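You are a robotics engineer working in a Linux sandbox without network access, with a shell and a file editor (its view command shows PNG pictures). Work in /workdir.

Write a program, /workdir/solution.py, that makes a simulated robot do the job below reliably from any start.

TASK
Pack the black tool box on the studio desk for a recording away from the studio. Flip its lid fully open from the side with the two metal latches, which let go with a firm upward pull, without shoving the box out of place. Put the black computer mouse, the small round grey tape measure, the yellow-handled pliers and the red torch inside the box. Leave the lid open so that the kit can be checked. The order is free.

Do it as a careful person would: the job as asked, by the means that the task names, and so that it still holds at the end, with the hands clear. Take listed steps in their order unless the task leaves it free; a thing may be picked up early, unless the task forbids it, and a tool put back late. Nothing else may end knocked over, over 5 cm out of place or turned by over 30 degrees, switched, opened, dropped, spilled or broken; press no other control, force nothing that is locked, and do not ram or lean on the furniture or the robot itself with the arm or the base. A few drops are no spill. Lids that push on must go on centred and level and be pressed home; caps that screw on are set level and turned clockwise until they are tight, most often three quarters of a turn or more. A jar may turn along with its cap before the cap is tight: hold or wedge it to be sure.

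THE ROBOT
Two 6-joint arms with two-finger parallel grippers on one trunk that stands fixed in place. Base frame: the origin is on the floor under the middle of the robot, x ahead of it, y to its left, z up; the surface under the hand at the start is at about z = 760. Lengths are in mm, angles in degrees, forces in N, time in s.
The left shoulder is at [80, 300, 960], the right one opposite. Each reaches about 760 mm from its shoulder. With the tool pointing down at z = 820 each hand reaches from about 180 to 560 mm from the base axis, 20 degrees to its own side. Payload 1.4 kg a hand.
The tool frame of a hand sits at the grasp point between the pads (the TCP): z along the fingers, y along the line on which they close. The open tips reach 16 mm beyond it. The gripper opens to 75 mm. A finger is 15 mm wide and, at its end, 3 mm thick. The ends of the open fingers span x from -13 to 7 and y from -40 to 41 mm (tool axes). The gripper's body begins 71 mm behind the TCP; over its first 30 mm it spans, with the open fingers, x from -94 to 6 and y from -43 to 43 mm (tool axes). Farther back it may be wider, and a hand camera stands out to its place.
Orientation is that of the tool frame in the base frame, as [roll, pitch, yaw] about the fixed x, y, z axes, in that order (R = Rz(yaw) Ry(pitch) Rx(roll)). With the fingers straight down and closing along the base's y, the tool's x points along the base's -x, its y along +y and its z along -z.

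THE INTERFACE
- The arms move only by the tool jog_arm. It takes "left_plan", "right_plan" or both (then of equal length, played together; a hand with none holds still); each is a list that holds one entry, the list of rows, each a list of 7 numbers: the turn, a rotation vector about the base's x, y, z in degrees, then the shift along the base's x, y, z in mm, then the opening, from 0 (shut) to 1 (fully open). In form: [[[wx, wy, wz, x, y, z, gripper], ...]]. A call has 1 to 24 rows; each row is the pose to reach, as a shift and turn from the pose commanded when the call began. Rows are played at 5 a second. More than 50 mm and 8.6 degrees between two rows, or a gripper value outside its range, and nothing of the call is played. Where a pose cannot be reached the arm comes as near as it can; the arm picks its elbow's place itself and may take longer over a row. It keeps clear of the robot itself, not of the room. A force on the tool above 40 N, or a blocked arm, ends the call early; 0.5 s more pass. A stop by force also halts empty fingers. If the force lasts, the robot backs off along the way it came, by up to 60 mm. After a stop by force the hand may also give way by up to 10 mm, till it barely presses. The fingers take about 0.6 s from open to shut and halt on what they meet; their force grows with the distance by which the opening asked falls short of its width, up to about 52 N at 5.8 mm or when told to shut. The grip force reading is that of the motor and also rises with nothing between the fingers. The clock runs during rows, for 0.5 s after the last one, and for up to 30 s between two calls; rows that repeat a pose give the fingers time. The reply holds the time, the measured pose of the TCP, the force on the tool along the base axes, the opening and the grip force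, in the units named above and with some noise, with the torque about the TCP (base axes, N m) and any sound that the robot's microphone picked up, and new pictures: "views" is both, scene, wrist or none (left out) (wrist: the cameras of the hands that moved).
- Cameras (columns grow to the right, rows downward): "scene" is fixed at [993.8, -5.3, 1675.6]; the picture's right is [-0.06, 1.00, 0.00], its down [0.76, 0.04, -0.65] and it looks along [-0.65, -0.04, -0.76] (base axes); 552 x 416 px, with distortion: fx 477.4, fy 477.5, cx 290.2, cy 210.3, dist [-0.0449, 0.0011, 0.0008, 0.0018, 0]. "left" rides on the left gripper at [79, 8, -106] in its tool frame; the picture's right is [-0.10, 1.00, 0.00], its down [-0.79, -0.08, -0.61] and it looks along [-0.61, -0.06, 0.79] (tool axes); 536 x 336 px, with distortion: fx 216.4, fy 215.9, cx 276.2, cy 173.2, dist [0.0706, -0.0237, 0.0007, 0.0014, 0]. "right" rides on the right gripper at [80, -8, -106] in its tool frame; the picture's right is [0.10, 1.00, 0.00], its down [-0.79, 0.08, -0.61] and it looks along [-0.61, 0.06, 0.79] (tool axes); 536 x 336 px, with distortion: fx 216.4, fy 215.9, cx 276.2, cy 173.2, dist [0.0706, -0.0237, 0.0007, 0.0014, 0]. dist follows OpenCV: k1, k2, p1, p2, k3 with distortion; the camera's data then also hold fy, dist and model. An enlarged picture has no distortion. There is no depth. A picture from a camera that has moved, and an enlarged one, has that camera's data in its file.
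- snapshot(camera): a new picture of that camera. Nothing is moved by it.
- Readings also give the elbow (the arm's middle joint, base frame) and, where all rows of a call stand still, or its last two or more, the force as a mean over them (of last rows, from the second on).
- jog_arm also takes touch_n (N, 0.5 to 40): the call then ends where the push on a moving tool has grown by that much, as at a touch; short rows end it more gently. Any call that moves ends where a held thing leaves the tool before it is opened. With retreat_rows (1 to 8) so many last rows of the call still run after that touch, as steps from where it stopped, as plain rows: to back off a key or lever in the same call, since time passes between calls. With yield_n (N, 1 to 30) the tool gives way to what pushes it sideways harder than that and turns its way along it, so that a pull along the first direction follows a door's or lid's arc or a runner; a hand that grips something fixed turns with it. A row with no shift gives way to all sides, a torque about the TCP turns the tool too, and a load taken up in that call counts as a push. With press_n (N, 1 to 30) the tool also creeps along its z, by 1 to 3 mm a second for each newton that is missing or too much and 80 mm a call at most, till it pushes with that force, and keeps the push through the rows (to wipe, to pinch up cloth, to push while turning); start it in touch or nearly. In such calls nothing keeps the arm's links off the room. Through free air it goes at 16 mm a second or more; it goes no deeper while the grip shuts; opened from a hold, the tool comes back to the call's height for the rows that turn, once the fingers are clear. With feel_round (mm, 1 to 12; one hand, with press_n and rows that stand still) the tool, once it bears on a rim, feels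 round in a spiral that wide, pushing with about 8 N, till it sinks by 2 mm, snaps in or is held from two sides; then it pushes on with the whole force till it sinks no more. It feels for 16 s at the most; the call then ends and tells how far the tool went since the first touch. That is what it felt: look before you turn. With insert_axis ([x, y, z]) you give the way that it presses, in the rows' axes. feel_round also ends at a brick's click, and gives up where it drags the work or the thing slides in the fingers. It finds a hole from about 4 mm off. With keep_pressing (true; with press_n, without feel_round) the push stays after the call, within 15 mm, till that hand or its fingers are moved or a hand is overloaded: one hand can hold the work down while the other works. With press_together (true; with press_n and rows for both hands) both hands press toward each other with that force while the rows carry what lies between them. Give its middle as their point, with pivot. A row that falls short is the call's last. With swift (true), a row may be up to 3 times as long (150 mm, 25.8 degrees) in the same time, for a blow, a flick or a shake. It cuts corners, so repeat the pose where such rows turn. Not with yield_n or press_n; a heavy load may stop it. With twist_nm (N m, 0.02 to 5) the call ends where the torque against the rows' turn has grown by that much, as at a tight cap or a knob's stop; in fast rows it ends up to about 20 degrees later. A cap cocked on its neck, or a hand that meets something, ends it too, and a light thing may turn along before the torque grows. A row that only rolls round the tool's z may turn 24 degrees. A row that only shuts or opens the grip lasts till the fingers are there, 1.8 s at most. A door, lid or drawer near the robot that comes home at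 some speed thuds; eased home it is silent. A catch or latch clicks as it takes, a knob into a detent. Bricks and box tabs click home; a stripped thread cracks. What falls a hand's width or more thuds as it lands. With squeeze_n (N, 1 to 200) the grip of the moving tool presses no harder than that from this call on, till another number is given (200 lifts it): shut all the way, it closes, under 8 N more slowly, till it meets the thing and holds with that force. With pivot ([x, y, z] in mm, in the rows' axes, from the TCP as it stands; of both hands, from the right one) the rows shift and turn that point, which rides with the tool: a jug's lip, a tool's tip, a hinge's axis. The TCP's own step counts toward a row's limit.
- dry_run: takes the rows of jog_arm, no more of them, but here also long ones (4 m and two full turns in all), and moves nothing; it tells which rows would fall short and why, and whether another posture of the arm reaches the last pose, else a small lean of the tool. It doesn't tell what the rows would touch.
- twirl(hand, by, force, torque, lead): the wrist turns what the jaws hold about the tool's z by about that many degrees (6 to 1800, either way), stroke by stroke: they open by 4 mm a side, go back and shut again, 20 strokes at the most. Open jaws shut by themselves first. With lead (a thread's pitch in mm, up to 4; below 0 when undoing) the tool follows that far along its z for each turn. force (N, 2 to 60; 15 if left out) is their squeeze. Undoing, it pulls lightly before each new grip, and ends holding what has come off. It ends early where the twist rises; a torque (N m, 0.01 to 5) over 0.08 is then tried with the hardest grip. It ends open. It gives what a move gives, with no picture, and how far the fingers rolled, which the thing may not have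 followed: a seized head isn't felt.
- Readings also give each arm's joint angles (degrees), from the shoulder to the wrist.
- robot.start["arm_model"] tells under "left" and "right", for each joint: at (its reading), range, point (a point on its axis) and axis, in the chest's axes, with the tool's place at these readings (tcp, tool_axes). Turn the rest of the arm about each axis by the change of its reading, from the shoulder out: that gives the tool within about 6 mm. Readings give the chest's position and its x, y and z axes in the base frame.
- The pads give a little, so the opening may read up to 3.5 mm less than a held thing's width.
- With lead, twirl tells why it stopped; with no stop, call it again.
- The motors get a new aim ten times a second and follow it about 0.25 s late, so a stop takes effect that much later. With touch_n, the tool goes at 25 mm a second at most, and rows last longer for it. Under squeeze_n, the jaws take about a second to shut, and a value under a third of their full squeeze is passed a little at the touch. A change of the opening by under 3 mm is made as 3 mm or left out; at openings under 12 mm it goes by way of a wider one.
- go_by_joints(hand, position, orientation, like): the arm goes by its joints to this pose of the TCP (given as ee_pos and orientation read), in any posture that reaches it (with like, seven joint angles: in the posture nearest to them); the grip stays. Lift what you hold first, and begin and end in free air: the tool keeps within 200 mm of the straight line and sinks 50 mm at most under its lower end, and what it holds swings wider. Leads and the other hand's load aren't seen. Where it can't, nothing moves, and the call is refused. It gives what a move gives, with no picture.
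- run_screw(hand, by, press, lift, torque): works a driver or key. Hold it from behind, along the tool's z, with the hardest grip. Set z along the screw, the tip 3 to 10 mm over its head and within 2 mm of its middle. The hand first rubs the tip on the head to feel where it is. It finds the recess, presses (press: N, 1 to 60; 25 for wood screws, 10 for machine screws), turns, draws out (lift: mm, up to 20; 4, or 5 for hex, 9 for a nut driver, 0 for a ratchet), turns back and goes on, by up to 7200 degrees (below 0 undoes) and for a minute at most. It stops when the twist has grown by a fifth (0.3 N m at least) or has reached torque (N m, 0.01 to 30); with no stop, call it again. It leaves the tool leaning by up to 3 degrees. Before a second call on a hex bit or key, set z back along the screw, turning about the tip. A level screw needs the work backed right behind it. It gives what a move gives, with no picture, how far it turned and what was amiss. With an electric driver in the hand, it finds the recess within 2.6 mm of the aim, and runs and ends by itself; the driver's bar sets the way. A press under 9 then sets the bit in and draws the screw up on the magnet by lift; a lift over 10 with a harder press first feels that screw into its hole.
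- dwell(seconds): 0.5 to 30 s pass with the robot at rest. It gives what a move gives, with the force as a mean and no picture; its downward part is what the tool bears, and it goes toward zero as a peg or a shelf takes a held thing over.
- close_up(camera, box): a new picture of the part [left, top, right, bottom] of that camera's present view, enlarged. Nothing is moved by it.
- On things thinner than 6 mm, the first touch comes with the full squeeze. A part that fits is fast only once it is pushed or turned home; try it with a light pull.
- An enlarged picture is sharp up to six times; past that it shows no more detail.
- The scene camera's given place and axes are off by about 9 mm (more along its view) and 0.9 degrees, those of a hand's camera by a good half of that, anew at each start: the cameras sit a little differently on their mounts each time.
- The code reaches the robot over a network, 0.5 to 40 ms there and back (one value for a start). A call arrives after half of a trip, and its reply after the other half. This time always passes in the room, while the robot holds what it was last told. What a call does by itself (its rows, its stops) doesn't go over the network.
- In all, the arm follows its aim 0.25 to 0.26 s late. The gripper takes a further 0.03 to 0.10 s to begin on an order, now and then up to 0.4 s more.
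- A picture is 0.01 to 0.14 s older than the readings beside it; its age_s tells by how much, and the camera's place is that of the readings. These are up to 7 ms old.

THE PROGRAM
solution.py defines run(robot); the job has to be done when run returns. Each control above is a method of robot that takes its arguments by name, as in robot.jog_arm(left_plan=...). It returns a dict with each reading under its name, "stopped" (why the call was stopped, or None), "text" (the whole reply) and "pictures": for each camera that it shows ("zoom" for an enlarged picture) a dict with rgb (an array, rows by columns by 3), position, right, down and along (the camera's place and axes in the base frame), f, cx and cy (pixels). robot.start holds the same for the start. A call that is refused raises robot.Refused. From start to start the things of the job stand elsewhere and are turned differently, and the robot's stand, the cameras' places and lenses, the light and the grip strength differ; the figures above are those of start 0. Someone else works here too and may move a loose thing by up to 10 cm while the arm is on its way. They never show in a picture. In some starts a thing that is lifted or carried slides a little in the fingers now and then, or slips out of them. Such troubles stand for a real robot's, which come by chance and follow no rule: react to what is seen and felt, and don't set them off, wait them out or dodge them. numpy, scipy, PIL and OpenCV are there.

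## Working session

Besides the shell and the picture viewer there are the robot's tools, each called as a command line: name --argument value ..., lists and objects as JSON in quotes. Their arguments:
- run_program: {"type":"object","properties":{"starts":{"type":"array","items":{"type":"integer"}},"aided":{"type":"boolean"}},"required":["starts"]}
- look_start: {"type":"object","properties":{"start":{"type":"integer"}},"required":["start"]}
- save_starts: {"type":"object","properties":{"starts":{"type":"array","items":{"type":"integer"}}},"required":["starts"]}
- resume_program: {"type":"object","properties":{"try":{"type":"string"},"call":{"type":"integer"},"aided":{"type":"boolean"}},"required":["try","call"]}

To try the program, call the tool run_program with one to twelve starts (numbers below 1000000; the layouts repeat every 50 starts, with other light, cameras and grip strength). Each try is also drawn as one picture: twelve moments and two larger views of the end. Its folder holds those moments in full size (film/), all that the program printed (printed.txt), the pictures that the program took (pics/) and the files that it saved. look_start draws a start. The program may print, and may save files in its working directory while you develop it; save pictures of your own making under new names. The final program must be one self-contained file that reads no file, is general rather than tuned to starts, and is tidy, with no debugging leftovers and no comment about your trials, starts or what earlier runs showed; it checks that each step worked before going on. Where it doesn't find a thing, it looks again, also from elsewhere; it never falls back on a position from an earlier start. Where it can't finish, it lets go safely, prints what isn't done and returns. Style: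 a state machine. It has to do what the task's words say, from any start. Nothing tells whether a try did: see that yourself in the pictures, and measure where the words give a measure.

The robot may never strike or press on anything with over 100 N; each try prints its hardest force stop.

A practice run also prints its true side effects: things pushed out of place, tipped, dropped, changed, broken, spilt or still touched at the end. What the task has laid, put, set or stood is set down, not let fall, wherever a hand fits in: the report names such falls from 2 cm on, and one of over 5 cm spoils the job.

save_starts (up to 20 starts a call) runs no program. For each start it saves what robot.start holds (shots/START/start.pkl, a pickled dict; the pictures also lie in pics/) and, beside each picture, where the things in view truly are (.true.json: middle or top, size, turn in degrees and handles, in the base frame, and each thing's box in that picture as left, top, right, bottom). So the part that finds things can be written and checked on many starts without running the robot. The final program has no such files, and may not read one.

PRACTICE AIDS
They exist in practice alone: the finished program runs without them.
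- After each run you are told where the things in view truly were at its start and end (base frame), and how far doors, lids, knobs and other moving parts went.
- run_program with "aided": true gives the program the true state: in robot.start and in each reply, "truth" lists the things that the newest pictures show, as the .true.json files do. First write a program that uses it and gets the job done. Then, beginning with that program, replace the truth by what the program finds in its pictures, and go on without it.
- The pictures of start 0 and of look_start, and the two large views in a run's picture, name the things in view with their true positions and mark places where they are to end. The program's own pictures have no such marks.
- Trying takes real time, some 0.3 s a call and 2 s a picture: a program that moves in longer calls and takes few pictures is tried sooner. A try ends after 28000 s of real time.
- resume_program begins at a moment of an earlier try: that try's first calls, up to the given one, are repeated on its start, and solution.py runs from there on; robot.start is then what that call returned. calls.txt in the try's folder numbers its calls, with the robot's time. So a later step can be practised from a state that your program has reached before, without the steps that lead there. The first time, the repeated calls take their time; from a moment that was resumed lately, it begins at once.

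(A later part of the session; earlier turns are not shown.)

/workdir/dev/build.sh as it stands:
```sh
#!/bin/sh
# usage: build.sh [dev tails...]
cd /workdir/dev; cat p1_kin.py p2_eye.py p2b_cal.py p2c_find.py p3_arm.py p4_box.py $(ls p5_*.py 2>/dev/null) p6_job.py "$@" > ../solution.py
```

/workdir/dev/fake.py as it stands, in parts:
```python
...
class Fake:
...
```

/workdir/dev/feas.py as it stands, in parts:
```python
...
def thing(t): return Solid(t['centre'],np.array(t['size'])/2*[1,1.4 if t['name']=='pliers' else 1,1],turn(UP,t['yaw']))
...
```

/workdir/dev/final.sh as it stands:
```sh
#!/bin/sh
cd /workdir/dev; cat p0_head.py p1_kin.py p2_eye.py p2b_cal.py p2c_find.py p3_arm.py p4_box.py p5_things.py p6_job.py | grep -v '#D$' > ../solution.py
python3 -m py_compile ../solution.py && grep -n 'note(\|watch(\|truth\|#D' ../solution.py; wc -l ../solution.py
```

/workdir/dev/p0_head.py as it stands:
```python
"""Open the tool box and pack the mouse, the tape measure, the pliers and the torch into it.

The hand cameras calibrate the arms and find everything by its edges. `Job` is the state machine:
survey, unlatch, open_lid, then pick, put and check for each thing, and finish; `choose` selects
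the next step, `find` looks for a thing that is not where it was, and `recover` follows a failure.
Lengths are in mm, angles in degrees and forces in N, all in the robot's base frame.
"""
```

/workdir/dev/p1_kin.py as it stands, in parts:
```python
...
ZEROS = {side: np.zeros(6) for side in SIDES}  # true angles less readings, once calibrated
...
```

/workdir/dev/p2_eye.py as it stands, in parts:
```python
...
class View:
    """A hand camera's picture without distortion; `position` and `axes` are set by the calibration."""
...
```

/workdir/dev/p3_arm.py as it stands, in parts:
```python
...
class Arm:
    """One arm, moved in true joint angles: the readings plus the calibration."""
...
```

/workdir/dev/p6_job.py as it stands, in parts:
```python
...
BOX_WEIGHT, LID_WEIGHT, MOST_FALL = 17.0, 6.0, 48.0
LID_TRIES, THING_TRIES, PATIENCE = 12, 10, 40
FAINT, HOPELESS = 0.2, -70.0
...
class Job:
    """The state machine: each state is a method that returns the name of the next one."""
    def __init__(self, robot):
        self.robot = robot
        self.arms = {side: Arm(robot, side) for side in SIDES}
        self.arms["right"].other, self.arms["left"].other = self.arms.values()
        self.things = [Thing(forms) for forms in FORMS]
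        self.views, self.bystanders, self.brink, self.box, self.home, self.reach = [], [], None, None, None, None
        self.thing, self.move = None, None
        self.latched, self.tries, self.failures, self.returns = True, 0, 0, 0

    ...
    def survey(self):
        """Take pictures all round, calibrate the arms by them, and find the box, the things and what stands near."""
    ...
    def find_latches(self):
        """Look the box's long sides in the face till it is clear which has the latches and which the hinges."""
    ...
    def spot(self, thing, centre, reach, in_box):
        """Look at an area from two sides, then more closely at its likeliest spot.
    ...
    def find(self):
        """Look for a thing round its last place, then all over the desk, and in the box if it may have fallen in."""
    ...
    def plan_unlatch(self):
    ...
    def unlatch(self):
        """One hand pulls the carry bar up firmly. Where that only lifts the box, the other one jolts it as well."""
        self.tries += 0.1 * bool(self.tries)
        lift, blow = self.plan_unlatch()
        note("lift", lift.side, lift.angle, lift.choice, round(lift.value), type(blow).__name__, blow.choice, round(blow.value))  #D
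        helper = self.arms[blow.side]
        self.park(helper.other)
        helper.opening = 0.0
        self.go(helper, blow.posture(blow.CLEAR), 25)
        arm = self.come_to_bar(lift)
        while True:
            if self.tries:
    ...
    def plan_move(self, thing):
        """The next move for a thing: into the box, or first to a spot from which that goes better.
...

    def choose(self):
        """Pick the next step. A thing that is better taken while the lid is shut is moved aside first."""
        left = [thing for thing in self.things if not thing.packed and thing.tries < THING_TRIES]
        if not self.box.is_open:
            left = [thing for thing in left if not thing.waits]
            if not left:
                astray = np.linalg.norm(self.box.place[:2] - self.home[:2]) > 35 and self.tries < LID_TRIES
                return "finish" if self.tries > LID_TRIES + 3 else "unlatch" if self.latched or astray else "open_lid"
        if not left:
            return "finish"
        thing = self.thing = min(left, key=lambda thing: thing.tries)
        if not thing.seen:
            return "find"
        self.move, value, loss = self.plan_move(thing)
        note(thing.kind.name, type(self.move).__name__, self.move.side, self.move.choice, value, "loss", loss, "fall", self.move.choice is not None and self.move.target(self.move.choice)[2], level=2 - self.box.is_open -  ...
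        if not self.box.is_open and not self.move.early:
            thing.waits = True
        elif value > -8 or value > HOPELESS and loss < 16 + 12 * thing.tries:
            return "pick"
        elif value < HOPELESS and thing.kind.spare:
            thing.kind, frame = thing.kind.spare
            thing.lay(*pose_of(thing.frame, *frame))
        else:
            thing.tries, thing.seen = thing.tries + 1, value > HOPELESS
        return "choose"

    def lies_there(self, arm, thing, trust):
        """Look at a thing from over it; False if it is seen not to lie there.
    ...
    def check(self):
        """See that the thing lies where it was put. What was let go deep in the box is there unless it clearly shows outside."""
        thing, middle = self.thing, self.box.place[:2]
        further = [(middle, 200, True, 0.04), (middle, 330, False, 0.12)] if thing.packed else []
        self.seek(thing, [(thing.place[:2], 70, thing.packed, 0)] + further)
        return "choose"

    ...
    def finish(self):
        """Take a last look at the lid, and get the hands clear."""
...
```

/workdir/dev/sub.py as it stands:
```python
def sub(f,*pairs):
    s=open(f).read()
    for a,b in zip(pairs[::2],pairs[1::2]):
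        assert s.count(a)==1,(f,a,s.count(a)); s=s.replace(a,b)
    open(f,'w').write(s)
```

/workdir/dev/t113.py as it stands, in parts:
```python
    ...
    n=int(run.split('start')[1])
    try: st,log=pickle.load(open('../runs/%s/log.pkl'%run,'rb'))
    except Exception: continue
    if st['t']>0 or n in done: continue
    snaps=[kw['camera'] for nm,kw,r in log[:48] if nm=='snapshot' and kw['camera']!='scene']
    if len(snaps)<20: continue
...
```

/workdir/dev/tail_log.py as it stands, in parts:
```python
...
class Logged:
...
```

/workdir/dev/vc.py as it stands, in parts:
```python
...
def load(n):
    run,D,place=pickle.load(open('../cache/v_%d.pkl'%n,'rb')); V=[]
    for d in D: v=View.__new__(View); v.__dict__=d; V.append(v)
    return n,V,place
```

```bash
cd /workdir/dev; cat > e200.py <<'EOF'
from sub import sub
sub('p6_job.py',
"        self.tries += 0.1 * bool(self.tries)\n", "",
"LID_TRIES, THING_TRIES, PATIENCE = 12, 10, 40", "LID_TRIES, LID_ROUNDS, THING_TRIES, PATIENCE = 12, 14, 10, 40",
"self.latched, self.tries, self.failures, self.returns = True, 0, 0, 0", "self.latched, self.tries, self.rounds, self.failures, self.returns = True, 0, 0, 0, 0",
"""                astray = np.linalg.norm(self.box.place[:2] - self.home[:2]) > 35 and self.tries < LID_TRIES
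                return "finish" if self.tries > LID_TRIES + 3 else "unlatch" if self.latched or astray else "open_lid"
""",
"""                return self.choose_for_lid()
""",
"""    def choose(self):
""",
'''    def choose_for_lid(self):
        """Free the lid, with the box back in its own place, before it is raised."""
        self.rounds += 1
        if self.rounds > LID_ROUNDS or self.latched and self.tries > LID_TRIES:
            return "finish"
        astray = np.linalg.norm(self.box.place[:2] - self.home[:2]) > 35 and self.rounds < LID_ROUNDS / 2
        return "unlatch" if self.latched or astray else "open_lid"

    def choose(self):
''')
sub('p0_head.py', """survey, unlatch, open_lid, then pick, put and check for each thing, and finish; `choose` selects
the next step, `find` looks for a thing that is not where it was, and `recover` follows a failure.""",
"""survey, find_latches, unlatch, open_lid, then pick, put and check for each thing, and finish. `choose`
selects the next step, `find` looks for a thing that is not where it was, and `recover` follows a failure.""")
EOF
PYTHONPATH=. python3 e200.py; cat fake.py; cat vc.py; ls ../runs | tail -8; cat p2_eye.py
```

```text
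import sys,runpy,pickle,json,numpy as np,os,io,contextlib
from scipy.spatial.transform import Rotation as Rot
class Fake:
    class Refused(Exception): pass
    def __init__(s,n):
        s.start=pickle.load(open(f'/workdir/shots/{n}/start.pkl','rb'))
        s.start['truth']=json.load(open(f'/workdir/shots/{n}/pics/000_scene.true.json'))['things']; s.s=dict(s.start); s.pics=s.start["pictures"]
    def __getattr__(s,name):
        def f(**kw):
            s.s=dict(s.s)
            for side in('left','right'):
                if side+'_plan' in kw:
                    w=np.array(kw[side+'_plan'][0][-1])
                    s.s[side+'_ee_pos']=list(np.array(s.s[side+'_ee_pos'])+w[3:6])
                    s.s[side+'_orientation']=list((Rot.from_rotvec(w[:3],degrees=True)*Rot.from_euler('xyz',s.s[side+'_orientation'],degrees=True)).as_euler('xyz',degrees=True))
                    s.s[side+'_gripper_width']=75*w[6]
            s.s["pictures"]=s.pics; return s.s
        return f
if __name__=='__main__':
    g=runpy.run_path('/workdir/solution.py'); os.chdir('/tmp')
    with contextlib.redirect_stdout(io.StringIO()): g['run'](Fake(int(sys.argv[1])))
    print('fake ok')
from off import *
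import glob
def cached():
    for f in sorted(glob.glob('../cache/v_*.pkl'),key=lambda f:int(f[11:-4])): yield load(int(f[11:-4]))
def load(n):
    run,D,place=pickle.load(open('../cache/v_%d.pkl'%n,'rb')); V=[]
    for d in D: v=View.__new__(View); v.__dict__=d; V.append(v)
    return n,V,place
065_start75
065_start89
066_start25
066_start60
066_start94
067_start44
067_start57
067_start63


# ---------------------------------------------------------------- pictures

GRIPPER_OUTLINE = np.array([(210, 128), (232, 128), (240, 245), (310, 245), (312, 135), (342, 135),
                            (480, 260), (470, 336), (80, 336), (70, 255)])
CHANNELS = {"grey": ((1 / 3, 1 / 3, 1 / 3), 0.012), "red": ((1, -0.7, -0.3), 0.07), "yellow": ((0.4, 0.6, -1), 0.07)}


def blur(image, sigma):
    return cv2.GaussianBlur(image, (0, 0), sigma)


def reading_pose(reply, side):
    return (np.array(reply[side + "_ee_pos"], float),
            Rotation.from_euler("xyz", reply[side + "_orientation"], degrees=True).as_matrix())


class View:
    """A hand camera's picture without distortion; `position` and `axes` are set by the calibration."""

    def __init__(self, side, reply):
        picture = reply["pictures"][side]
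        tcp, tool = reading_pose(reply, side)
        self.side, self.q = side, inverse(side, tcp, tool, nearest=True)
        self.position = np.array(picture["position"], float)
        self.axes = np.stack([picture["right"], picture["down"], picture["along"]], 1).astype(float)
        self.mount = (tool.T @ (self.position - tcp), tool.T @ self.axes)
        self.focal = np.array([picture["f"], picture.get("fy", picture["f"])], float)
        self.middle = np.array([picture["cx"], picture["cy"]], float)
        lens = np.array([[self.focal[0], 0, self.middle[0]], [0, self.focal[1], self.middle[1]], [0, 0, 1]])
        height, width = picture["rgb"].shape[:2]
        maps = cv2.initUndistortRectifyMap(lens, np.array(picture.get("dist", np.zeros(5)), float), None, lens,
                                           (width, height), cv2.CV_32FC1)
        self.rgb = cv2.remap(np.ascontiguousarray(picture["rgb"]), *maps, cv2.INTER_CUBIC, None, cv2.BORDER_REPLICATE)
        self.mask = ((maps[0] > 2) & (maps[0] < width - 3) & (maps[1] > 2) & (maps[1] < height - 3)).astype(np.uint8)
        cv2.fillPoly(self.mask, [GRIPPER_OUTLINE], 0)
        self.fields = {}

    def pixels(self, points):
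        seen = (points - self.position) @ self.axes
        return (seen[..., :2] / np.maximum(seen[..., 2:], 1) * self.focal + self.middle).astype(np.float32)

    def shows(self, points, screens=(), margin=15):
        pixels = self.pixels(points)
        inside = ((pixels > -margin) & (pixels < np.add(self.mask.shape[::-1], margin))).all(1)
        return inside & ~np.any([screen.hides(self.position, points) for screen in screens], 0)

    def field(self, channel, sigma):
        if (channel, sigma) not in self.fields:
            self.fields[channel, sigma] = edge_field(self.edges(channel), self.mask, sigma)
        return self.fields[channel, sigma]

    def slopes(self, channel):
        image = blur(np.log(self.rgb.astype(np.float32) + 10) @ np.float32(CHANNELS[channel][0]), 0.9)
        return cv2.Scharr(image, -1, 1, 0) / 32, cv2.Scharr(image, -1, 0, 1) / 32

    def edges(self, channel):
        """Edge strength times (cos, sin) of twice the edge's angle, so that its polarity does not matter."""
        gx, gy = self.slopes(channel)
        norm = 3.0 * blur(gx * gx + gy * gy, 3.5) + CHANNELS[channel][1] ** 2
        return np.dstack([(gx * gx - gy * gy) / norm, 2 * gx * gy / norm])

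    def busy(self):
        """How much goes on near each pixel, beside the mask."""
        square = np.hypot(*self.slopes("grey")) ** 2
        return np.dstack([blur(square / (square + 0.06 ** 2), 2) * self.mask, self.mask]).astype(np.float32)

    def features(self):
        """Rays and descriptors of the picture's distinctive points."""
        grey = (255 * np.sqrt(self.rgb.mean(2) / 255)).astype(np.uint8)
        points, found = cv2.SIFT_create(1500, contrastThreshold=0.012).detectAndCompute(grey, self.mask)
        if len(points) < 2:
            return np.zeros((2, 3)), np.zeros((2, 128), np.float32)
        flat = (np.array([point.pt for point in points]) - self.middle) / self.focal
        return np.c_[flat, np.ones(len(flat))], np.sqrt(found / found.sum(1, keepdims=True))


# ------------------------------------------------------------ edge matching
# A shape is a table of edge pieces: point, tangent, facing, rounding radius
# and the cosine down to which the piece faces the camera.

def edge(corners, facing, radius=0.0, limit=0.1, step=10.0):
    """Pieces along a polyline; `facing` is a direction or a function of the points."""
    corners = np.array(corners, float)
    run = np.r_[0, np.cumsum(np.linalg.norm(np.diff(corners, axis=0), axis=1))]
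    stops = np.linspace(0, run[-1], max(int(round(run[-1] / step)), 1) + 1)
    ends = np.stack([np.interp(stops, run, column) for column in corners.T], 1)
    points = (ends[1:] + ends[:-1]) / 2
    faces = unit(facing(points) if callable(facing) else np.tile(facing, (len(points), 1)))
    return np.c_[points, unit(np.diff(ends, axis=0)), faces, np.tile([radius, limit], (len(points), 1))]


def mirrored(shape, axis):
    flip = np.ones(11)
    flip[[axis, axis + 3, axis + 6]] = -1
    return np.vstack([shape, shape * flip])


def edge_field(edges, mask, sigma):
    soft = blur(edges * mask[..., None], sigma) * (1 + sigma * sigma) ** 0.4 if sigma else edges * mask[..., None]
    return np.dstack([soft, mask]).astype(np.float32)


def project_edges(shape, centres, axes, view):
    """Pixels, picture normals and weights of a shape's pieces, for a stack of poses."""
    shape = shape.astype(np.float32)
    point, tangent, facing, (radius, limit) = shape[:, :3], shape[:, 3:6], shape[:, 6:9], shape[:, 9:].T
    back = np.swapaxes(axes, -1, -2)
    ray = point - apply(back, view.position - centres).astype(np.float32)[:, None]
    depth = np.sqrt(np.einsum("nek,nek->ne", ray, ray))
    normal = np.cross(tangent, ray)
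    length = np.sqrt(np.einsum("nek,nek->ne", normal, normal)) + 1e-6
    side = np.einsum("nek,ek->ne", normal, facing) / length
    shown = np.where(radius > 0, abs(side), -np.einsum("nek,ek->ne", ray, facing) / depth) > limit
    to_camera = (back @ view.axes).astype(np.float32)
    seen = (ray + normal * (np.sign(side) * radius / length)[..., None]) @ to_camera
    normal = (normal @ to_camera)[..., :2]
    pixels = seen[..., :2] / np.maximum(seen[..., 2:], 1) * np.float32(view.focal) + np.float32(view.middle)
    return pixels, normal, shown * length / depth * np.minimum(1, 330 / depth)


def edge_support(shape, centres, axes, view, field):
    """For each piece of the shape: how much edge the picture shows along it, and how much it could show."""
    pixels, normal, weight = project_edges(shape, centres, axes, view)
    found = cv2.remap(field, pixels, None, cv2.INTER_LINEAR)
    nx, ny = normal[..., 0], normal[..., 1]
    along = (found[..., 0] * (nx * nx - ny * ny) + found[..., 1] * 2 * nx * ny) / (nx * nx + ny * ny + 1e-6)
    return weight * along, weight * found[..., 2]
```

```bash
cd /workdir/dev; export OMP_NUM_THREADS=1 OPENBLAS_NUM_THREADS=1; cat > t116.py <<'EOF'
# replay a run's survey pictures through the real Job.survey, then spot/find/hover code paths
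from off import *
run=sys.argv[1]
st,log=pickle.load(open('../runs/%s/log.pkl'%run,'rb'))
snaps=[]; reply=st
for n,kw,r in log[:48]:
    if n in('jog_arm','dwell'): reply=r
    if n=='snapshot' and kw['camera']!='scene': snaps.append(View(kw['camera'],{**reply,'pictures':r['pictures']}))
n=int(run.split('start')[1]); R=Logged(Fake(n%50)); R.aided=False; R.start=st; job=Job(R)
real=Arm.look; it=iter(snaps); Arm.look=lambda s: next(it)
print(job.survey(),ZEROS); Arm.look=real
t=time.time(); print(job.find_latches(), job.box.place, time.time()-t)
print(job.choose()); l,b=job.plan_unlatch(); print(l.side,l.choice,l.value,b.value)
job.box.angle=105; job.thing=job.things[3]
m,v,loss=job.plan_move(job.thing); print(type(m).__name__,m.side,m.choice,v,loss)
print(job.lies_there(job.arms['left'],job.thing,1)); print(job.spot(job.thing,job.thing.place[:2],70,False))
job.thing.lifted=True
print(job.check()); print(job.find()); print(job.choose_for_lid())
EOF
time python3 t116.py 067_start44
```

```text
matches 697 box [506.1  88.1 176.3] 0.56
brink 202.99 -3.6 chest 187.01 -0.8
pliers [ 292.9 -404.8  420.6] 0.71 [-12.9   3.8   0.4]
torch [ 267.5 -173.2   36.8] 0.74 [-23.5   3.2   0.2]
mouse [ 469.7 -267.3  215.6] 0.59 [-24.7   8.3   2.4]
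tape measure [246.9  28.8 188.5] 0.47 [ -22.9    1.2 -178.5]
find_latches {'left': array([ 0.9, -0.3, -1.5, -4. , -2.1,  0. ]), 'right': array([-1.1,  0.7, -2. , -2.7, -0.3,  2.8])}
fittings [506.1  88.1 176.3] 0.19 0.34 0.1 0.1
fittings [506.1  88.1 176.3] 0.19 0.34 0.17 0.13
fittings [506.1  88.1 176.3] 0.19 0.34 0.17 0.14
choose [506.1  88.1 356.3] 7.3689775466918945
choose
left [-1.  17.6 -2.2 -0.4 -0.4] 17.487769254948866 12.994965053992427
Staging left [  -0.6   21.7  -10.1   -0.7   84.5  398.7 -131.6   20.2] 1.8337049623368422 22.39211333129143
  hover hidden
True
  spot 2 False tape measure [ -43.   -70.  -188.5] 0.0 
(np.float64(-0.34), <off.Kind object at 0x7fcc2354dbd0>, array([203.9, -41.2,   0. ]))
  spot 2 False tape measure [ -43.   -70.  -188.5] 0.0 
choose
  spot 2 False tape measure [135.3 -65.2  76.8] 0.35 
  spot 3 False tape measure [  96.8 -120.9   -3.9] 0.23 
  spot 4 False tape measure [  93.8 -122.  -173.9] 0.24 
  spot 2 False tape measure [ 139.5 -252.8 -152.1] 0.32 
  spot 3 False tape measure [ 146.8 -260.    27.6] 0.3 
  spot 4 False tape measure [ 148.5 -259.3   29.1] 0.29 
  spot 2 False tape measure [168.8 282.9  -5.6] 0.27 
  spot 3 False tape measure [246.8 328.  -15.8] 0.24 
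  spot 4 False tape measure [254.1 261.  160.6] 0.33 
  spot 2 False tape measure [ 162.6 -228.6  -10.3] 0.25 
  spot 3 False tape measure [ 157.3 -258.6 -154.9] 0.27 
  spot 4 False tape measure [ 157.  -258.5   25.7] 0.27 
  spot 2 False tape measure [253.  252.7 -22.1] 0.37 
  spot 3 False tape measure [250.3 253.9 161.3] 0.4 
  spot 2 False tape measure [ 112.3 -514.3 -110.8] 0.39 
  spot 3 False tape measure [ 170.6 -275.3 -168.2] 0.31 
  spot 4 False tape measure [ 161.5 -278.  -155.3] 0.27 
  spot 2 False tape measure [ 152.8 -412.   154.5] 0.34 
  spot 3 False tape measure [ 176.7 -287.9   42.9] 0.34 
  spot 4 False tape measure [ 171.1 -290.5   44.6] 0.35 
  spot 2 True tape measure [  77.2   -5.8 -188.5] 0.0 
choose
unlatch
real	2m18.308s
user	2m17.234s
sys	0m1.979s
```

```bash
cd /workdir/dev; echo "VERBOSE=1; DEV_PATIENCE=12; END='choose'" > state.py; ./build.sh state.py tail_log.py
```

```text
(no output)
```

run_program --starts '[44,80,72,71,76,99]' --aided true

```text
start 44: the program ran to its end; ended at 125 s after 53 calls; force stops 0; side effects: none; picture: runs/068_start44/film.png
truly, at the start (base frame, mm): tool box lid middle [480.0, 90.0, 927.0], turned to -0.0 degrees (shut 0.0, open 105.0); computer mouse middle [445.0, -259.0, 779.0], turned 128.0 degrees; tool box middle [480.0, 91.0, 821.0], turned -3.0 degrees; tape measure middle [224.0, 30.0, 793.0], turned 10.0 degrees; pliers middle [280.0, -401.0, 768.0], turned 61.0 degrees; torch middle [244.0, -170.0, 782.0], turned 37.0 degrees; notepad middle [380.0, 430.0, 764.0], turned -90.0 degrees; water bottle middle [590.0, 390.0, 866.0], turned -90.0 degrees; lid middle [590.0, 390.0, 970.0], turned -90.0 degrees; tumbler middle [490.0, -510.0, 806.0], turned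 -90.0 degrees; controller record key middle [670.0, -284.0, 794.0], slid to -0.0 (shut 0.0, open 3.0); controller play key middle [670.0, -318.0, 794.0], slid to -0.0 (shut 0.0, open 3.0); controller arm key middle [670.0, -250.0, 794.0], slid to -0.0 (shut 0.0, open 3.0); controller stop key middle [670.0, -352.0, 794.0], slid to -0.0 (shut 0.0, open 3.0); controller undo key middle [670.0, -386.0, 794.0], slid to -0.0 (shut 0.0, open 3.0); transport controller middle [710.0, -370.0, 775.0], turned -90.0 degrees
truly, at the end (base frame, mm): tool box lid middle [480.0, 90.0, 927.0], turned to -0.0 degrees (shut 0.0, open 105.0); computer mouse middle [445.0, -259.0, 779.0], turned 128.0 degrees; tool box middle [480.0, 91.0, 821.0], turned -3.0 degrees; tape measure middle [224.0, 30.0, 793.0], turned 10.0 degrees; pliers middle [280.0, -401.0, 768.0], turned 61.0 degrees; torch middle [244.0, -170.0, 782.0], turned 37.0 degrees; lid middle [590.0, 390.0, 970.0], turned -90.0 degrees; notepad middle [380.0, 430.0, 764.0], turned -90.0 degrees; water bottle middle [590.0, 390.0, 866.0], turned -90.0 degrees; controller arm key middle [670.0, -250.0, 794.0], slid to -0.0 (shut 0.0, open 3.0); tumbler middle [490.0, -510.0, 806.0], turned -90.0 degrees; transport controller middle [710.0, -370.0, 775.0], turned -90.0 degrees; interface speaker pair key middle [752.0, 37.0, 814.0], slid to -0.0 (shut 0.0, open 3.0); interface monitor knob middle [794.0, -45.0, 821.0], turned to 67.5 degrees (shut 0.0, open 270.0); interface mute key middle [749.0, 72.0, 814.0], slid to -0.0 (shut 0.0, open 3.0)
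truly, parts that move: tool box lid turns from 0 (shut) to 105 (open) degrees: -0 at the start, -0 to -0 on the way, -0 at the end; controller record key slides from 0 (shut) to 3 (open) mm: -0 at the start, -0 to -0 on the way, -0 at the end; controller play key slides from 0 (shut) to 3 (open) mm: -0 at the start, -0 to -0 on the way, -0 at the end; controller arm key slides from 0 (shut) to 3 (open) mm: -0 at the start, -0 to -0 on the way, -0 at the end; controller stop key slides from 0 (shut) to 3 (open) mm: -0 at the start, -0 to -0 on the way, -0 at the end; controller undo key slides from 0 (shut) to 3 (open) mm: -0 at the start, -0 to -0 on the way, -0 at the end; interface mute key slides from 0 (shut) to 3 (open) mm: -0 at the start, -0 to -0 on the way, -0 at the end; interface speaker pair key slides from 0 (shut) to 3 (open) mm: -0 at the start, -0 to -0 on the way, -0 at the end
== 0 survey t 0
matches 752 box [505.1  87.9 175.9] 0.59
brink 202.99 -3.6 chest 191.0 0.4
pliers [ 290.4 -402.9  420.9] 0.72 [-10.4   1.9   0.1]
torch [ 265.9 -173.9   37.4] 0.76 [-21.9   3.9  -0.4]
mouse [ 468.2 -266.   223.5] 0.51 [-23.2   7.   -5.5]
tape measure [245.8  27.4   7.7] 0.52 [-21.8   2.6   2.3]
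== 48 find_latches t 86
fittings [505.1  87.9 175.9] 0.18 0.3 -0.08 0.27

start 80: the program ran to its end; ended at 124 s after 53 calls; force stops 0; side effects: none; picture: runs/068_start80/film.png
truly, at the start (base frame, mm): tool box lid middle [532.0, 48.0, 927.0], turned to -0.0 degrees (shut 0.0, open 105.0); computer mouse middle [488.0, -275.0, 779.0], turned 7.0 degrees; tool box middle [532.0, 49.0, 821.0], turned 3.0 degrees; tape measure middle [336.0, 212.0, 793.0], turned -163.0 degrees; pliers middle [342.0, -322.0, 768.0], turned -77.0 degrees; torch middle [260.0, 15.0, 782.0], turned 76.0 degrees; notepad middle [430.0, 480.0, 764.0], turned -90.0 degrees; tumbler middle [540.0, -460.0, 806.0], turned -90.0 degrees; water bottle middle [640.0, 440.0, 866.0], turned -90.0 degrees; lid middle [640.0, 440.0, 970.0], turned -90.0 degrees; mug middle [570.0, -580.0, 807.0], turned -30.0 degrees; controller stop key middle [720.0, -302.0, 794.0], slid to -0.0 (shut 0.0, open 3.0); controller play key middle [720.0, -268.0, 794.0], slid to -0.0 (shut 0.0, open 3.0); controller undo key middle [720.0, -336.0, 794.0], slid to -0.0 (shut 0.0, open 3.0); controller record key middle [720.0, -234.0, 794.0], slid to -0.0 (shut 0.0, open 3.0); controller bounce key middle [720.0, -370.0, 794.0], slid to -0.0 (shut 0.0, open 3.0)
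truly, at the end (base frame, mm): tool box lid middle [532.0, 48.0, 927.0], turned to -0.0 degrees (shut 0.0, open 105.0); computer mouse middle [488.0, -275.0, 779.0], turned 7.0 degrees; tool box middle [532.0, 49.0, 821.0], turned 3.0 degrees; tape measure middle [336.0, 212.0, 793.0], turned -163.0 degrees; pliers middle [342.0, -322.0, 768.0], turned -77.0 degrees; torch middle [260.0, 15.0, 782.0], turned 76.0 degrees; lid middle [640.0, 440.0, 970.0], turned -90.0 degrees; notepad middle [430.0, 480.0, 764.0], turned -90.0 degrees; controller arm key middle [720.0, -200.0, 794.0], slid to -0.0 (shut 0.0, open 3.0); controller record key middle [720.0, -234.0, 794.0], slid to -0.0 (shut 0.0, open 3.0); controller play key middle [720.0, -268.0, 794.0], slid to -0.0 (shut 0.0, open 3.0); water bottle middle [640.0, 440.0, 866.0], turned -90.0 degrees; controller stop key middle [720.0, -302.0, 794.0], slid to -0.0 (shut 0.0, open 3.0); tumbler middle [540.0, -460.0, 806.0], turned -90.0 degrees; controller undo key middle [720.0, -336.0, 794.0], slid to -0.0 (shut 0.0, open 3.0); controller bounce key middle [720.0, -370.0, 794.0], slid to -0.0 (shut 0.0, open 3.0)
truly, parts that move: tool box lid turns from 0 (shut) to 105 (open) degrees: -0 at the start, -0 to -0 on the way, -0 at the end; controller stop key slides from 0 (shut) to 3 (open) mm: -0 at the start, -0 to -0 on the way, -0 at the end; controller play key slides from 0 (shut) to 3 (open) mm: -0 at the start, -0 to -0 on the way, -0 at the end; controller undo key slides from 0 (shut) to 3 (open) mm: -0 at the start, -0 to -0 on the way, -0 at the end; controller record key slides from 0 (shut) to 3 (open) mm: -0 at the start, -0 to -0 on the way, -0 at the end; controller bounce key slides from 0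 (shut) to 3 (open) mm: -0 at the start, -0 to -0 on the way, -0 at the end; controller arm key slides from 0 (shut) to 3 (open) mm: -0 at the start, -0 to -0 on the way, -0 at the end; interface mute key slides from 0 (shut) to 3 (open) mm: -0 at the start, -0 to -0 on the way, -0 at the end
== 0 survey t 0
matches 1037 box [531.7  50.8 182.7] 0.6
brink 224.78 -3.2 chest 163.0 -0.0
pliers [ 346.4 -316.7  283.3] 0.8 [-4.4 -5.3 -0.3]
torch [258.2  17.6  76. ] 0.78 [ 1.8 -2.6  0. ]
mouse [ 489.3 -270.1  101.4] 0.61 [-1.3 -4.9 -4.4]
tape measure [333.3 214.1  16. ] 0.61 [   2.7   -2.1 -179. ]
== 48 find_latches t 85
fittings [531.7  50.8 182.7] 0.09 0.31 -0.01 0.3

start 72: the program ran to its end; ended at 124 s after 53 calls; force stops 0; side effects: none; picture: runs/068_start72/film.png
truly, at the start (base frame, mm): tool box lid middle [560.0, -15.0, 927.0], turned to -0.0 degrees (shut 0.0, open 105.0); computer mouse middle [543.0, -310.0, 779.0], turned -28.0 degrees; tool box middle [560.0, -16.0, 821.0], turned -179.0 degrees; tape measure middle [375.0, 254.0, 793.0], turned 89.0 degrees; pliers middle [396.0, -360.0, 768.0], turned 45.0 degrees; torch middle [306.0, -151.0, 782.0], turned 82.0 degrees; notepad middle [480.0, 480.0, 764.0], turned -90.0 degrees; tumbler middle [590.0, -460.0, 806.0], turned -90.0 degrees; water bottle middle [690.0, 440.0, 866.0], turned -90.0 degrees; lid middle [690.0, 440.0, 970.0], turned -90.0 degrees; mug middle [620.0, -580.0, 807.0], turned -30.0 degrees; controller stop key middle [770.0, -302.0, 794.0], slid to -0.0 (shut 0.0, open 3.0); controller play key middle [770.0, -268.0, 794.0], slid to -0.0 (shut 0.0, open 3.0); controller undo key middle [770.0, -336.0, 794.0], slid to -0.0 (shut 0.0, open 3.0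); controller record key middle [770.0, -234.0, 794.0], slid to -0.0 (shut 0.0, open 3.0); controller bounce key middle [770.0, -370.0, 794.0], slid to -0.0 (shut 0.0, open 3.0)
truly, at the end (base frame, mm): tool box lid middle [560.0, -15.0, 927.0], turned to -0.0 degrees (shut 0.0, open 105.0); computer mouse middle [543.0, -310.0, 779.0], turned -28.0 degrees; tool box middle [560.0, -16.0, 821.0], turned -179.0 degrees; tape measure middle [375.0, 254.0, 793.0], turned 89.0 degrees; pliers middle [396.0, -360.0, 768.0], turned 45.0 degrees; torch middle [306.0, -151.0, 782.0], turned 82.0 degrees; tumbler middle [590.0, -460.0, 806.0], turned -90.0 degrees; notepad middle [480.0, 480.0, 764.0], turned -90.0 degrees; lid middle [690.0, 440.0, 970.0], turned -90.0 degrees; water bottle middle [690.0, 440.0, 866.0], turned -90.0 degrees; controller record key middle [770.0, -234.0, 794.0], slid to -0.0 (shut 0.0, open 3.0); controller play key middle [770.0, -268.0, 794.0], slid to -0.0 (shut 0.0, open 3.0); controller arm key middle [770.0, -200.0, 794.0], slid to -0.0 (shut 0.0, open 3.0); controller stop key middle [770.0, -302.0, 794.0], slid to -0.0 (shut 0.0, open 3.0); controller undo key middle [770.0, -336.0, 794.0], slid to -0.0 (shut 0.0, open 3.0); controller bounce key middle [770.0, -370.0, 794.0], slid to -0.0 (shut 0.0, open 3.0)
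truly, parts that move: tool box lid turns from 0 (shut) to 105 (open) degrees: -0 at the start, -0 to -0 on the way, -0 at the end; controller stop key slides from 0 (shut) to 3 (open) mm: -0 at the start, -0 to -0 on the way, -0 at the end; controller play key slides from 0 (shut) to 3 (open) mm: -0 at the start, -0 to -0 on the way, -0 at the end; controller undo key slides from 0 (shut) to 3 (open) mm: -0 at the start, -0 to -0 on the way, -0 at the end; controller record key slides from 0 (shut) to 3 (open) mm: -0 at the start, -0 to -0 on the way, -0 at the end; controller bounce key slides from 0 (shut) to 3 (open) mm: -0 at the start, -0 to -0 on the way, -0 at the end; controller arm key slides from 0 (shut) to 3 (open) mm: -0 at the start, -0 to -0 on the way, -0 at the end; interface mute key slides from 0 (shut) to 3 (open) mm: -0 at the start, -0 to -0 on the way, -0 at the end
== 0 survey t 0
matches 1168 box [559.6 -20.1 181. ] 0.65
brink 277.22 -4.0 chest 163.03 -1.2
pliers [ 384.5 -359.1  404.2] 0.79 [11.5 -0.9  0.8]
torch [ 304.  -153.9   82.2] 0.79 [ 2.   2.9 -0.2]
mouse [ 540.8 -315.    71.8] 0.59 [ 2.2  5.  -9.8]
tape measure [377.6 253.3 269.3] 0.64 [ -2.6   0.7 179.7]
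== 48 find_latches t 85
fittings [559.6 -20.1 181. ] 0.37 0.22 0.4 -0.0

start 71: the program ran to its end; ended at 119 s after 51 calls; force stops 0; side effects: none; picture: runs/068_start71/film.png
truly, at the start (base frame, mm): tool box lid middle [631.0, 37.0, 927.0], turned to -0.0 degrees (shut 0.0, open 105.0); computer mouse middle [509.0, -301.0, 779.0], turned -119.0 degrees; tool box middle [630.0, 37.0, 821.0], turned 88.0 degrees; tape measure middle [296.0, 39.0, 793.0], turned -74.0 degrees; pliers middle [269.0, -377.0, 768.0], turned 119.0 degrees; torch middle [291.0, -67.0, 782.0], turned 24.0 degrees; notepad middle [430.0, 430.0, 764.0], turned -90.0 degrees; water bottle middle [640.0, 390.0, 866.0], turned -90.0 degrees; tumbler middle [540.0, -510.0, 806.0], turned -90.0 degrees; lid middle [640.0, 390.0, 970.0], turned -90.0 degrees; controller play key middle [720.0, -318.0, 794.0], slid to -0.0 (shut 0.0, open 3.0); controller record key middle [720.0, -284.0, 794.0], slid to -0.0 (shut 0.0, open 3.0); controller stop key middle [720.0, -352.0, 794.0], slid to -0.0 (shut 0.0, open 3.0); controller arm key middle [720.0, -250.0, 794.0], slid to -0.0 (shut 0.0, open 3.0); controller undo key middle [720.0, -386.0, 794.0], slid to -0.0 (shut 0.0, open 3.0); controller bounce key middle [720.0, -420.0, 794.0], slid to -0.0 (shut 0.0, open 3.0)
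truly, at the end (base frame, mm): tool box lid middle [631.0, 37.0, 927.0], turned to -0.0 degrees (shut 0.0, open 105.0); computer mouse middle [509.0, -301.0, 779.0], turned -119.0 degrees; tool box middle [630.0, 37.0, 821.0], turned 88.0 degrees; tape measure middle [296.0, 39.0, 793.0], turned -74.0 degrees; pliers middle [269.0, -377.0, 768.0], turned 119.0 degrees; torch middle [291.0, -67.0, 782.0], turned 24.0 degrees; lid middle [640.0, 390.0, 970.0], turned -90.0 degrees; notepad middle [430.0, 430.0, 764.0], turned -90.0 degrees; water bottle middle [640.0, 390.0, 866.0], turned -90.0 degrees; tumbler middle [540.0, -510.0, 806.0], turned -90.0 degrees; interface mute key middle [799.0, 72.0, 814.0], slid to -0.0 (shut 0.0, open 3.0); mug middle [570.0, -630.0, 807.0], turned -30.0 degrees; interface speaker pair key middle [802.0, 37.0, 814.0], slid to -0.0 (shut 0.0, open 3.0)
truly, parts that move: tool box lid turns from 0 (shut) to 105 (open) degrees: -0 at the start, -0 to -0 on the way, -0 at the end; controller play key slides from 0 (shut) to 3 (open) mm: -0 at the start, -0 to -0 on the way, -0 at the end; controller record key slides from 0 (shut) to 3 (open) mm: -0 at the start, -0 to -0 on the way, -0 at the end; controller stop key slides from 0 (shut) to 3 (open) mm: -0 at the start, -0 to -0 on the way, -0 at the end; controller arm key slides from 0 (shut) to 3 (open) mm: -0 at the start, -0 to -0 on the way, -0 at the end; controller undo key slides from 0 (shut) to 3 (open) mm: -0 at the start, -0 to -0 on the way, -0 at the end; controller bounce key slides from 0 (shut) to 3 (open) mm: -0 at the start, -0 to -0 on the way, -0 at the end; interface mute key slides from 0 (shut) to 3 (open) mm: -0 at the start, -0 to -0 on the way, -0 at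 the end
== 0 survey t 0
matches 837 box [626.9  37.1 268.2] 0.63
brink 228.78 -3.2 chest 163.0 0.4
pliers [ 262.2 -381.1  119.1] 0.72 [ 6.8  4.1 -0.1]
torch [290.2 -67.3  24.7] 0.8 [ 0.8  0.3 -0.7]
mouse [ 507.2 -298.9  327.7] 0.64 [ 1.8 -2.1  3.3]
tape measure [294.   39.4 286.2] 0.66 [ 2.  -0.4 -0.2]
== 48 find_latches t 85
fittings [626.9  37.1 268.2] 0.1 0.36 0.02 0.16

start 76: the program ran to its end; ended at 118 s after 51 calls; force stops 0; side effects: none; picture: runs/068_start76/film.png
truly, at the start (base frame, mm): tool box lid middle [487.0, 196.0, 927.0], turned to -0.0 degrees (shut 0.0, open 105.0); computer mouse middle [488.0, -227.0, 779.0], turned 139.0 degrees; tool box middle [488.0, 196.0, 821.0], turned -81.0 degrees; tape measure middle [246.0, 149.0, 793.0], turned -116.0 degrees; pliers middle [322.0, -258.0, 768.0], turned -41.0 degrees; torch middle [214.0, -26.0, 782.0], turned -73.0 degrees; tumbler middle [490.0, -410.0, 806.0], turned -90.0 degrees; mug middle [520.0, -530.0, 807.0], turned -30.0 degrees; controller undo key middle [670.0, -286.0, 794.0], slid to -0.0 (shut 0.0, open 3.0); controller bounce key middle [670.0, -320.0, 794.0], slid to -0.0 (shut 0.0, open 3.0); controller stop key middle [670.0, -252.0, 794.0], slid to -0.0 (shut 0.0, open 3.0); controller play key middle [670.0, -218.0, 794.0], slid to -0.0 (shut 0.0, open 3.0); controller record key middle [670.0, -184.0, 794.0], slid to -0.0 (shut 0.0, open 3.0); notepad middle [380.0, 530.0, 764.0], turned -90.0 degrees; controller arm key middle [670.0, -150.0, 794.0], slid to -0.0 (shut 0.0, open 3.0); transport controller middle [710.0, -270.0, 775.0], turned -90.0 degrees
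truly, at the end (base frame, mm): tool box lid middle [487.0, 196.0, 927.0], turned to -0.0 degrees (shut 0.0, open 105.0); computer mouse middle [488.0, -227.0, 779.0], turned 139.0 degrees; tool box middle [488.0, 196.0, 821.0], turned -81.0 degrees; tape measure middle [246.0, 149.0, 793.0], turned -116.0 degrees; pliers middle [322.0, -258.0, 768.0], turned -41.0 degrees; torch middle [214.0, -26.0, 782.0], turned -73.0 degrees; tumbler middle [490.0, -410.0, 806.0], turned -90.0 degrees; mug middle [520.0, -530.0, 807.0], turned -30.0 degrees; notepad middle [380.0, 530.0, 764.0], turned -90.0 degrees; lid middle [590.0, 490.0, 970.0], turned -90.0 degrees
truly, parts that move: tool box lid turns from 0 (shut) to 105 (open) degrees: -0 at the start, -0 to -0 on the way, -0 at the end; controller undo key slides from 0 (shut) to 3 (open) mm: -0 at the start, -0 to -0 on the way, -0 at the end; controller bounce key slides from 0 (shut) to 3 (open) mm: -0 at the start, -0 to -0 on the way, -0 at the end; controller stop key slides from 0 (shut) to 3 (open) mm: -0 at the start, -0 to -0 on the way, -0 at the end; controller play key slides from 0 (shut) to 3 (open) mm: -0 at the start, -0 to -0 on the way, -0 at the end; controller record key slides from 0 (shut) to 3 (open) mm: -0 at the start, -0 to -0 on the way, -0 at the end; controller arm key slides from 0 (shut) to 3 (open) mm: -0 at the start, -0 to -0 on the way, -0 at the end; controller level fader slides from 0 (shut) to 70 (open) mm: 35 at the start, 35 to 35 on the way, 35 at the end
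== 0 survey t 0
matches 1180 box [486.8 189.9 278.3] 0.63
brink 172.99 -3.6 chest 161.0 -0.4
pliers [ 319.4 -256.1  318.7] 0.82 [ 2.6 -1.9  0.3]
torch [211.  -32.5 286.5] 0.75 [3.  6.5 0.5]
mouse [ 483.8 -233.1  231. ] 0.6 [ 4.2  6.1 -2. ]
tape measure [243.9 144.3  63.2] 0.61 [   2.1    4.7 -179.2]
== 48 find_latches t 84
fittings [486.8 189.9 278.3] 0.4 0.17 0.22 0.1

start 99: the program ran to its end; ended at 120 s after 51 calls; force stops 0; side effects: none; picture: runs/068_start99/film.png
truly, at the start (base frame, mm): tool box lid middle [570.0, 96.0, 927.0], turned to -0.0 degrees (shut 0.0, open 105.0); computer mouse middle [457.0, -254.0, 779.0], turned -165.0 degrees; tool box middle [569.0, 96.0, 821.0], turned 97.0 degrees; tape measure middle [297.0, 174.0, 793.0], turned 91.0 degrees; pliers middle [310.0, -361.0, 768.0], turned -107.0 degrees; torch middle [292.0, -29.0, 782.0], turned -81.0 degrees; tumbler middle [490.0, -460.0, 806.0], turned -90.0 degrees; notepad middle [380.0, 480.0, 764.0], turned -90.0 degrees; controller stop key middle [670.0, -302.0, 794.0], slid to -0.0 (shut 0.0, open 3.0); controller play key middle [670.0, -268.0, 794.0], slid to -0.0 (shut 0.0, open 3.0); controller undo key middle [670.0, -336.0, 794.0], slid to -0.0 (shut 0.0, open 3.0); controller record key middle [670.0, -234.0, 794.0], slid to -0.0 (shut 0.0, open 3.0); controller bounce key middle [670.0, -370.0, 794.0], slid to -0.0 (shut 0.0, open 3.0); controller arm key middle [670.0, -200.0, 794.0], slid to -0.0 (shut 0.0, open 3.0); mug middle [520.0, -580.0, 807.0], turned -30.0 degrees; water bottle middle [590.0, 440.0, 866.0], turned -90.0 degrees
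truly, at the end (base frame, mm): tool box lid middle [570.0, 96.0, 927.0], turned to -0.0 degrees (shut 0.0, open 105.0); computer mouse middle [457.0, -254.0, 779.0], turned -165.0 degrees; tool box middle [569.0, 96.0, 821.0], turned 97.0 degrees; tape measure middle [297.0, 174.0, 793.0], turned 91.0 degrees; pliers middle [310.0, -361.0, 768.0], turned -107.0 degrees; torch middle [292.0, -29.0, 782.0], turned -81.0 degrees; tumbler middle [490.0, -460.0, 806.0], turned -90.0 degrees; lid middle [590.0, 440.0, 970.0], turned -90.0 degrees; mug middle [520.0, -580.0, 807.0], turned -30.0 degrees; notepad middle [380.0, 480.0, 764.0], turned -90.0 degrees; water bottle middle [590.0, 440.0, 866.0], turned -90.0 degrees
truly, parts that move: tool box lid turns from 0 (shut) to 105 (open) degrees: -0 at the start, -0 to -0 on the way, -0 at the end; controller stop key slides from 0 (shut) to 3 (open) mm: -0 at the start, -0 to -0 on the way, -0 at the end; controller play key slides from 0 (shut) to 3 (open) mm: -0 at the start, -0 to -0 on the way, -0 at the end; controller undo key slides from 0 (shut) to 3 (open) mm: -0 at the start, -0 to -0 on the way, -0 at the end; controller record key slides from 0 (shut) to 3 (open) mm: -0 at the start, -0 to -0 on the way, -0 at the end; controller bounce key slides from 0 (shut) to 3 (open) mm: -0 at the start, -0 to -0 on the way, -0 at the end; controller arm key slides from 0 (shut) to 3 (open) mm: -0 at the start, -0 to -0 on the way, -0 at the end; interface speaker pair key slides from 0 (shut) to 3 (open) mm: -0 at the start, -0 to -0 on the way, -0 at the end
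== 0 survey t 0
matches 596 box [555.   88.8  95.8] 0.6
brink 161.22 -4.0 chest 147.01 -0.8
pliers [ 297.  -366.6  253.2] 0.75 [13.   5.6 -0.2]
torch [274.8 -33.7 278.6] 0.78 [17.2  4.7  0.4]
mouse [ 441.2 -260.6  282.1] 0.63 [15.8  6.6  2.9]
tape measure [282.3 166.7 266.2] 0.58 [  14.7    7.3 -175.2]
== 48 find_latches t 86
fittings [555.   88.8  95.8] 0.37 0.01 0.2 -0.0
```

```bash
cd /workdir/dev; echo "VERBOSE=1; DEV_PATIENCE=12" > state.py; ./build.sh state.py tail_log.py
```

```text
(no output)
```

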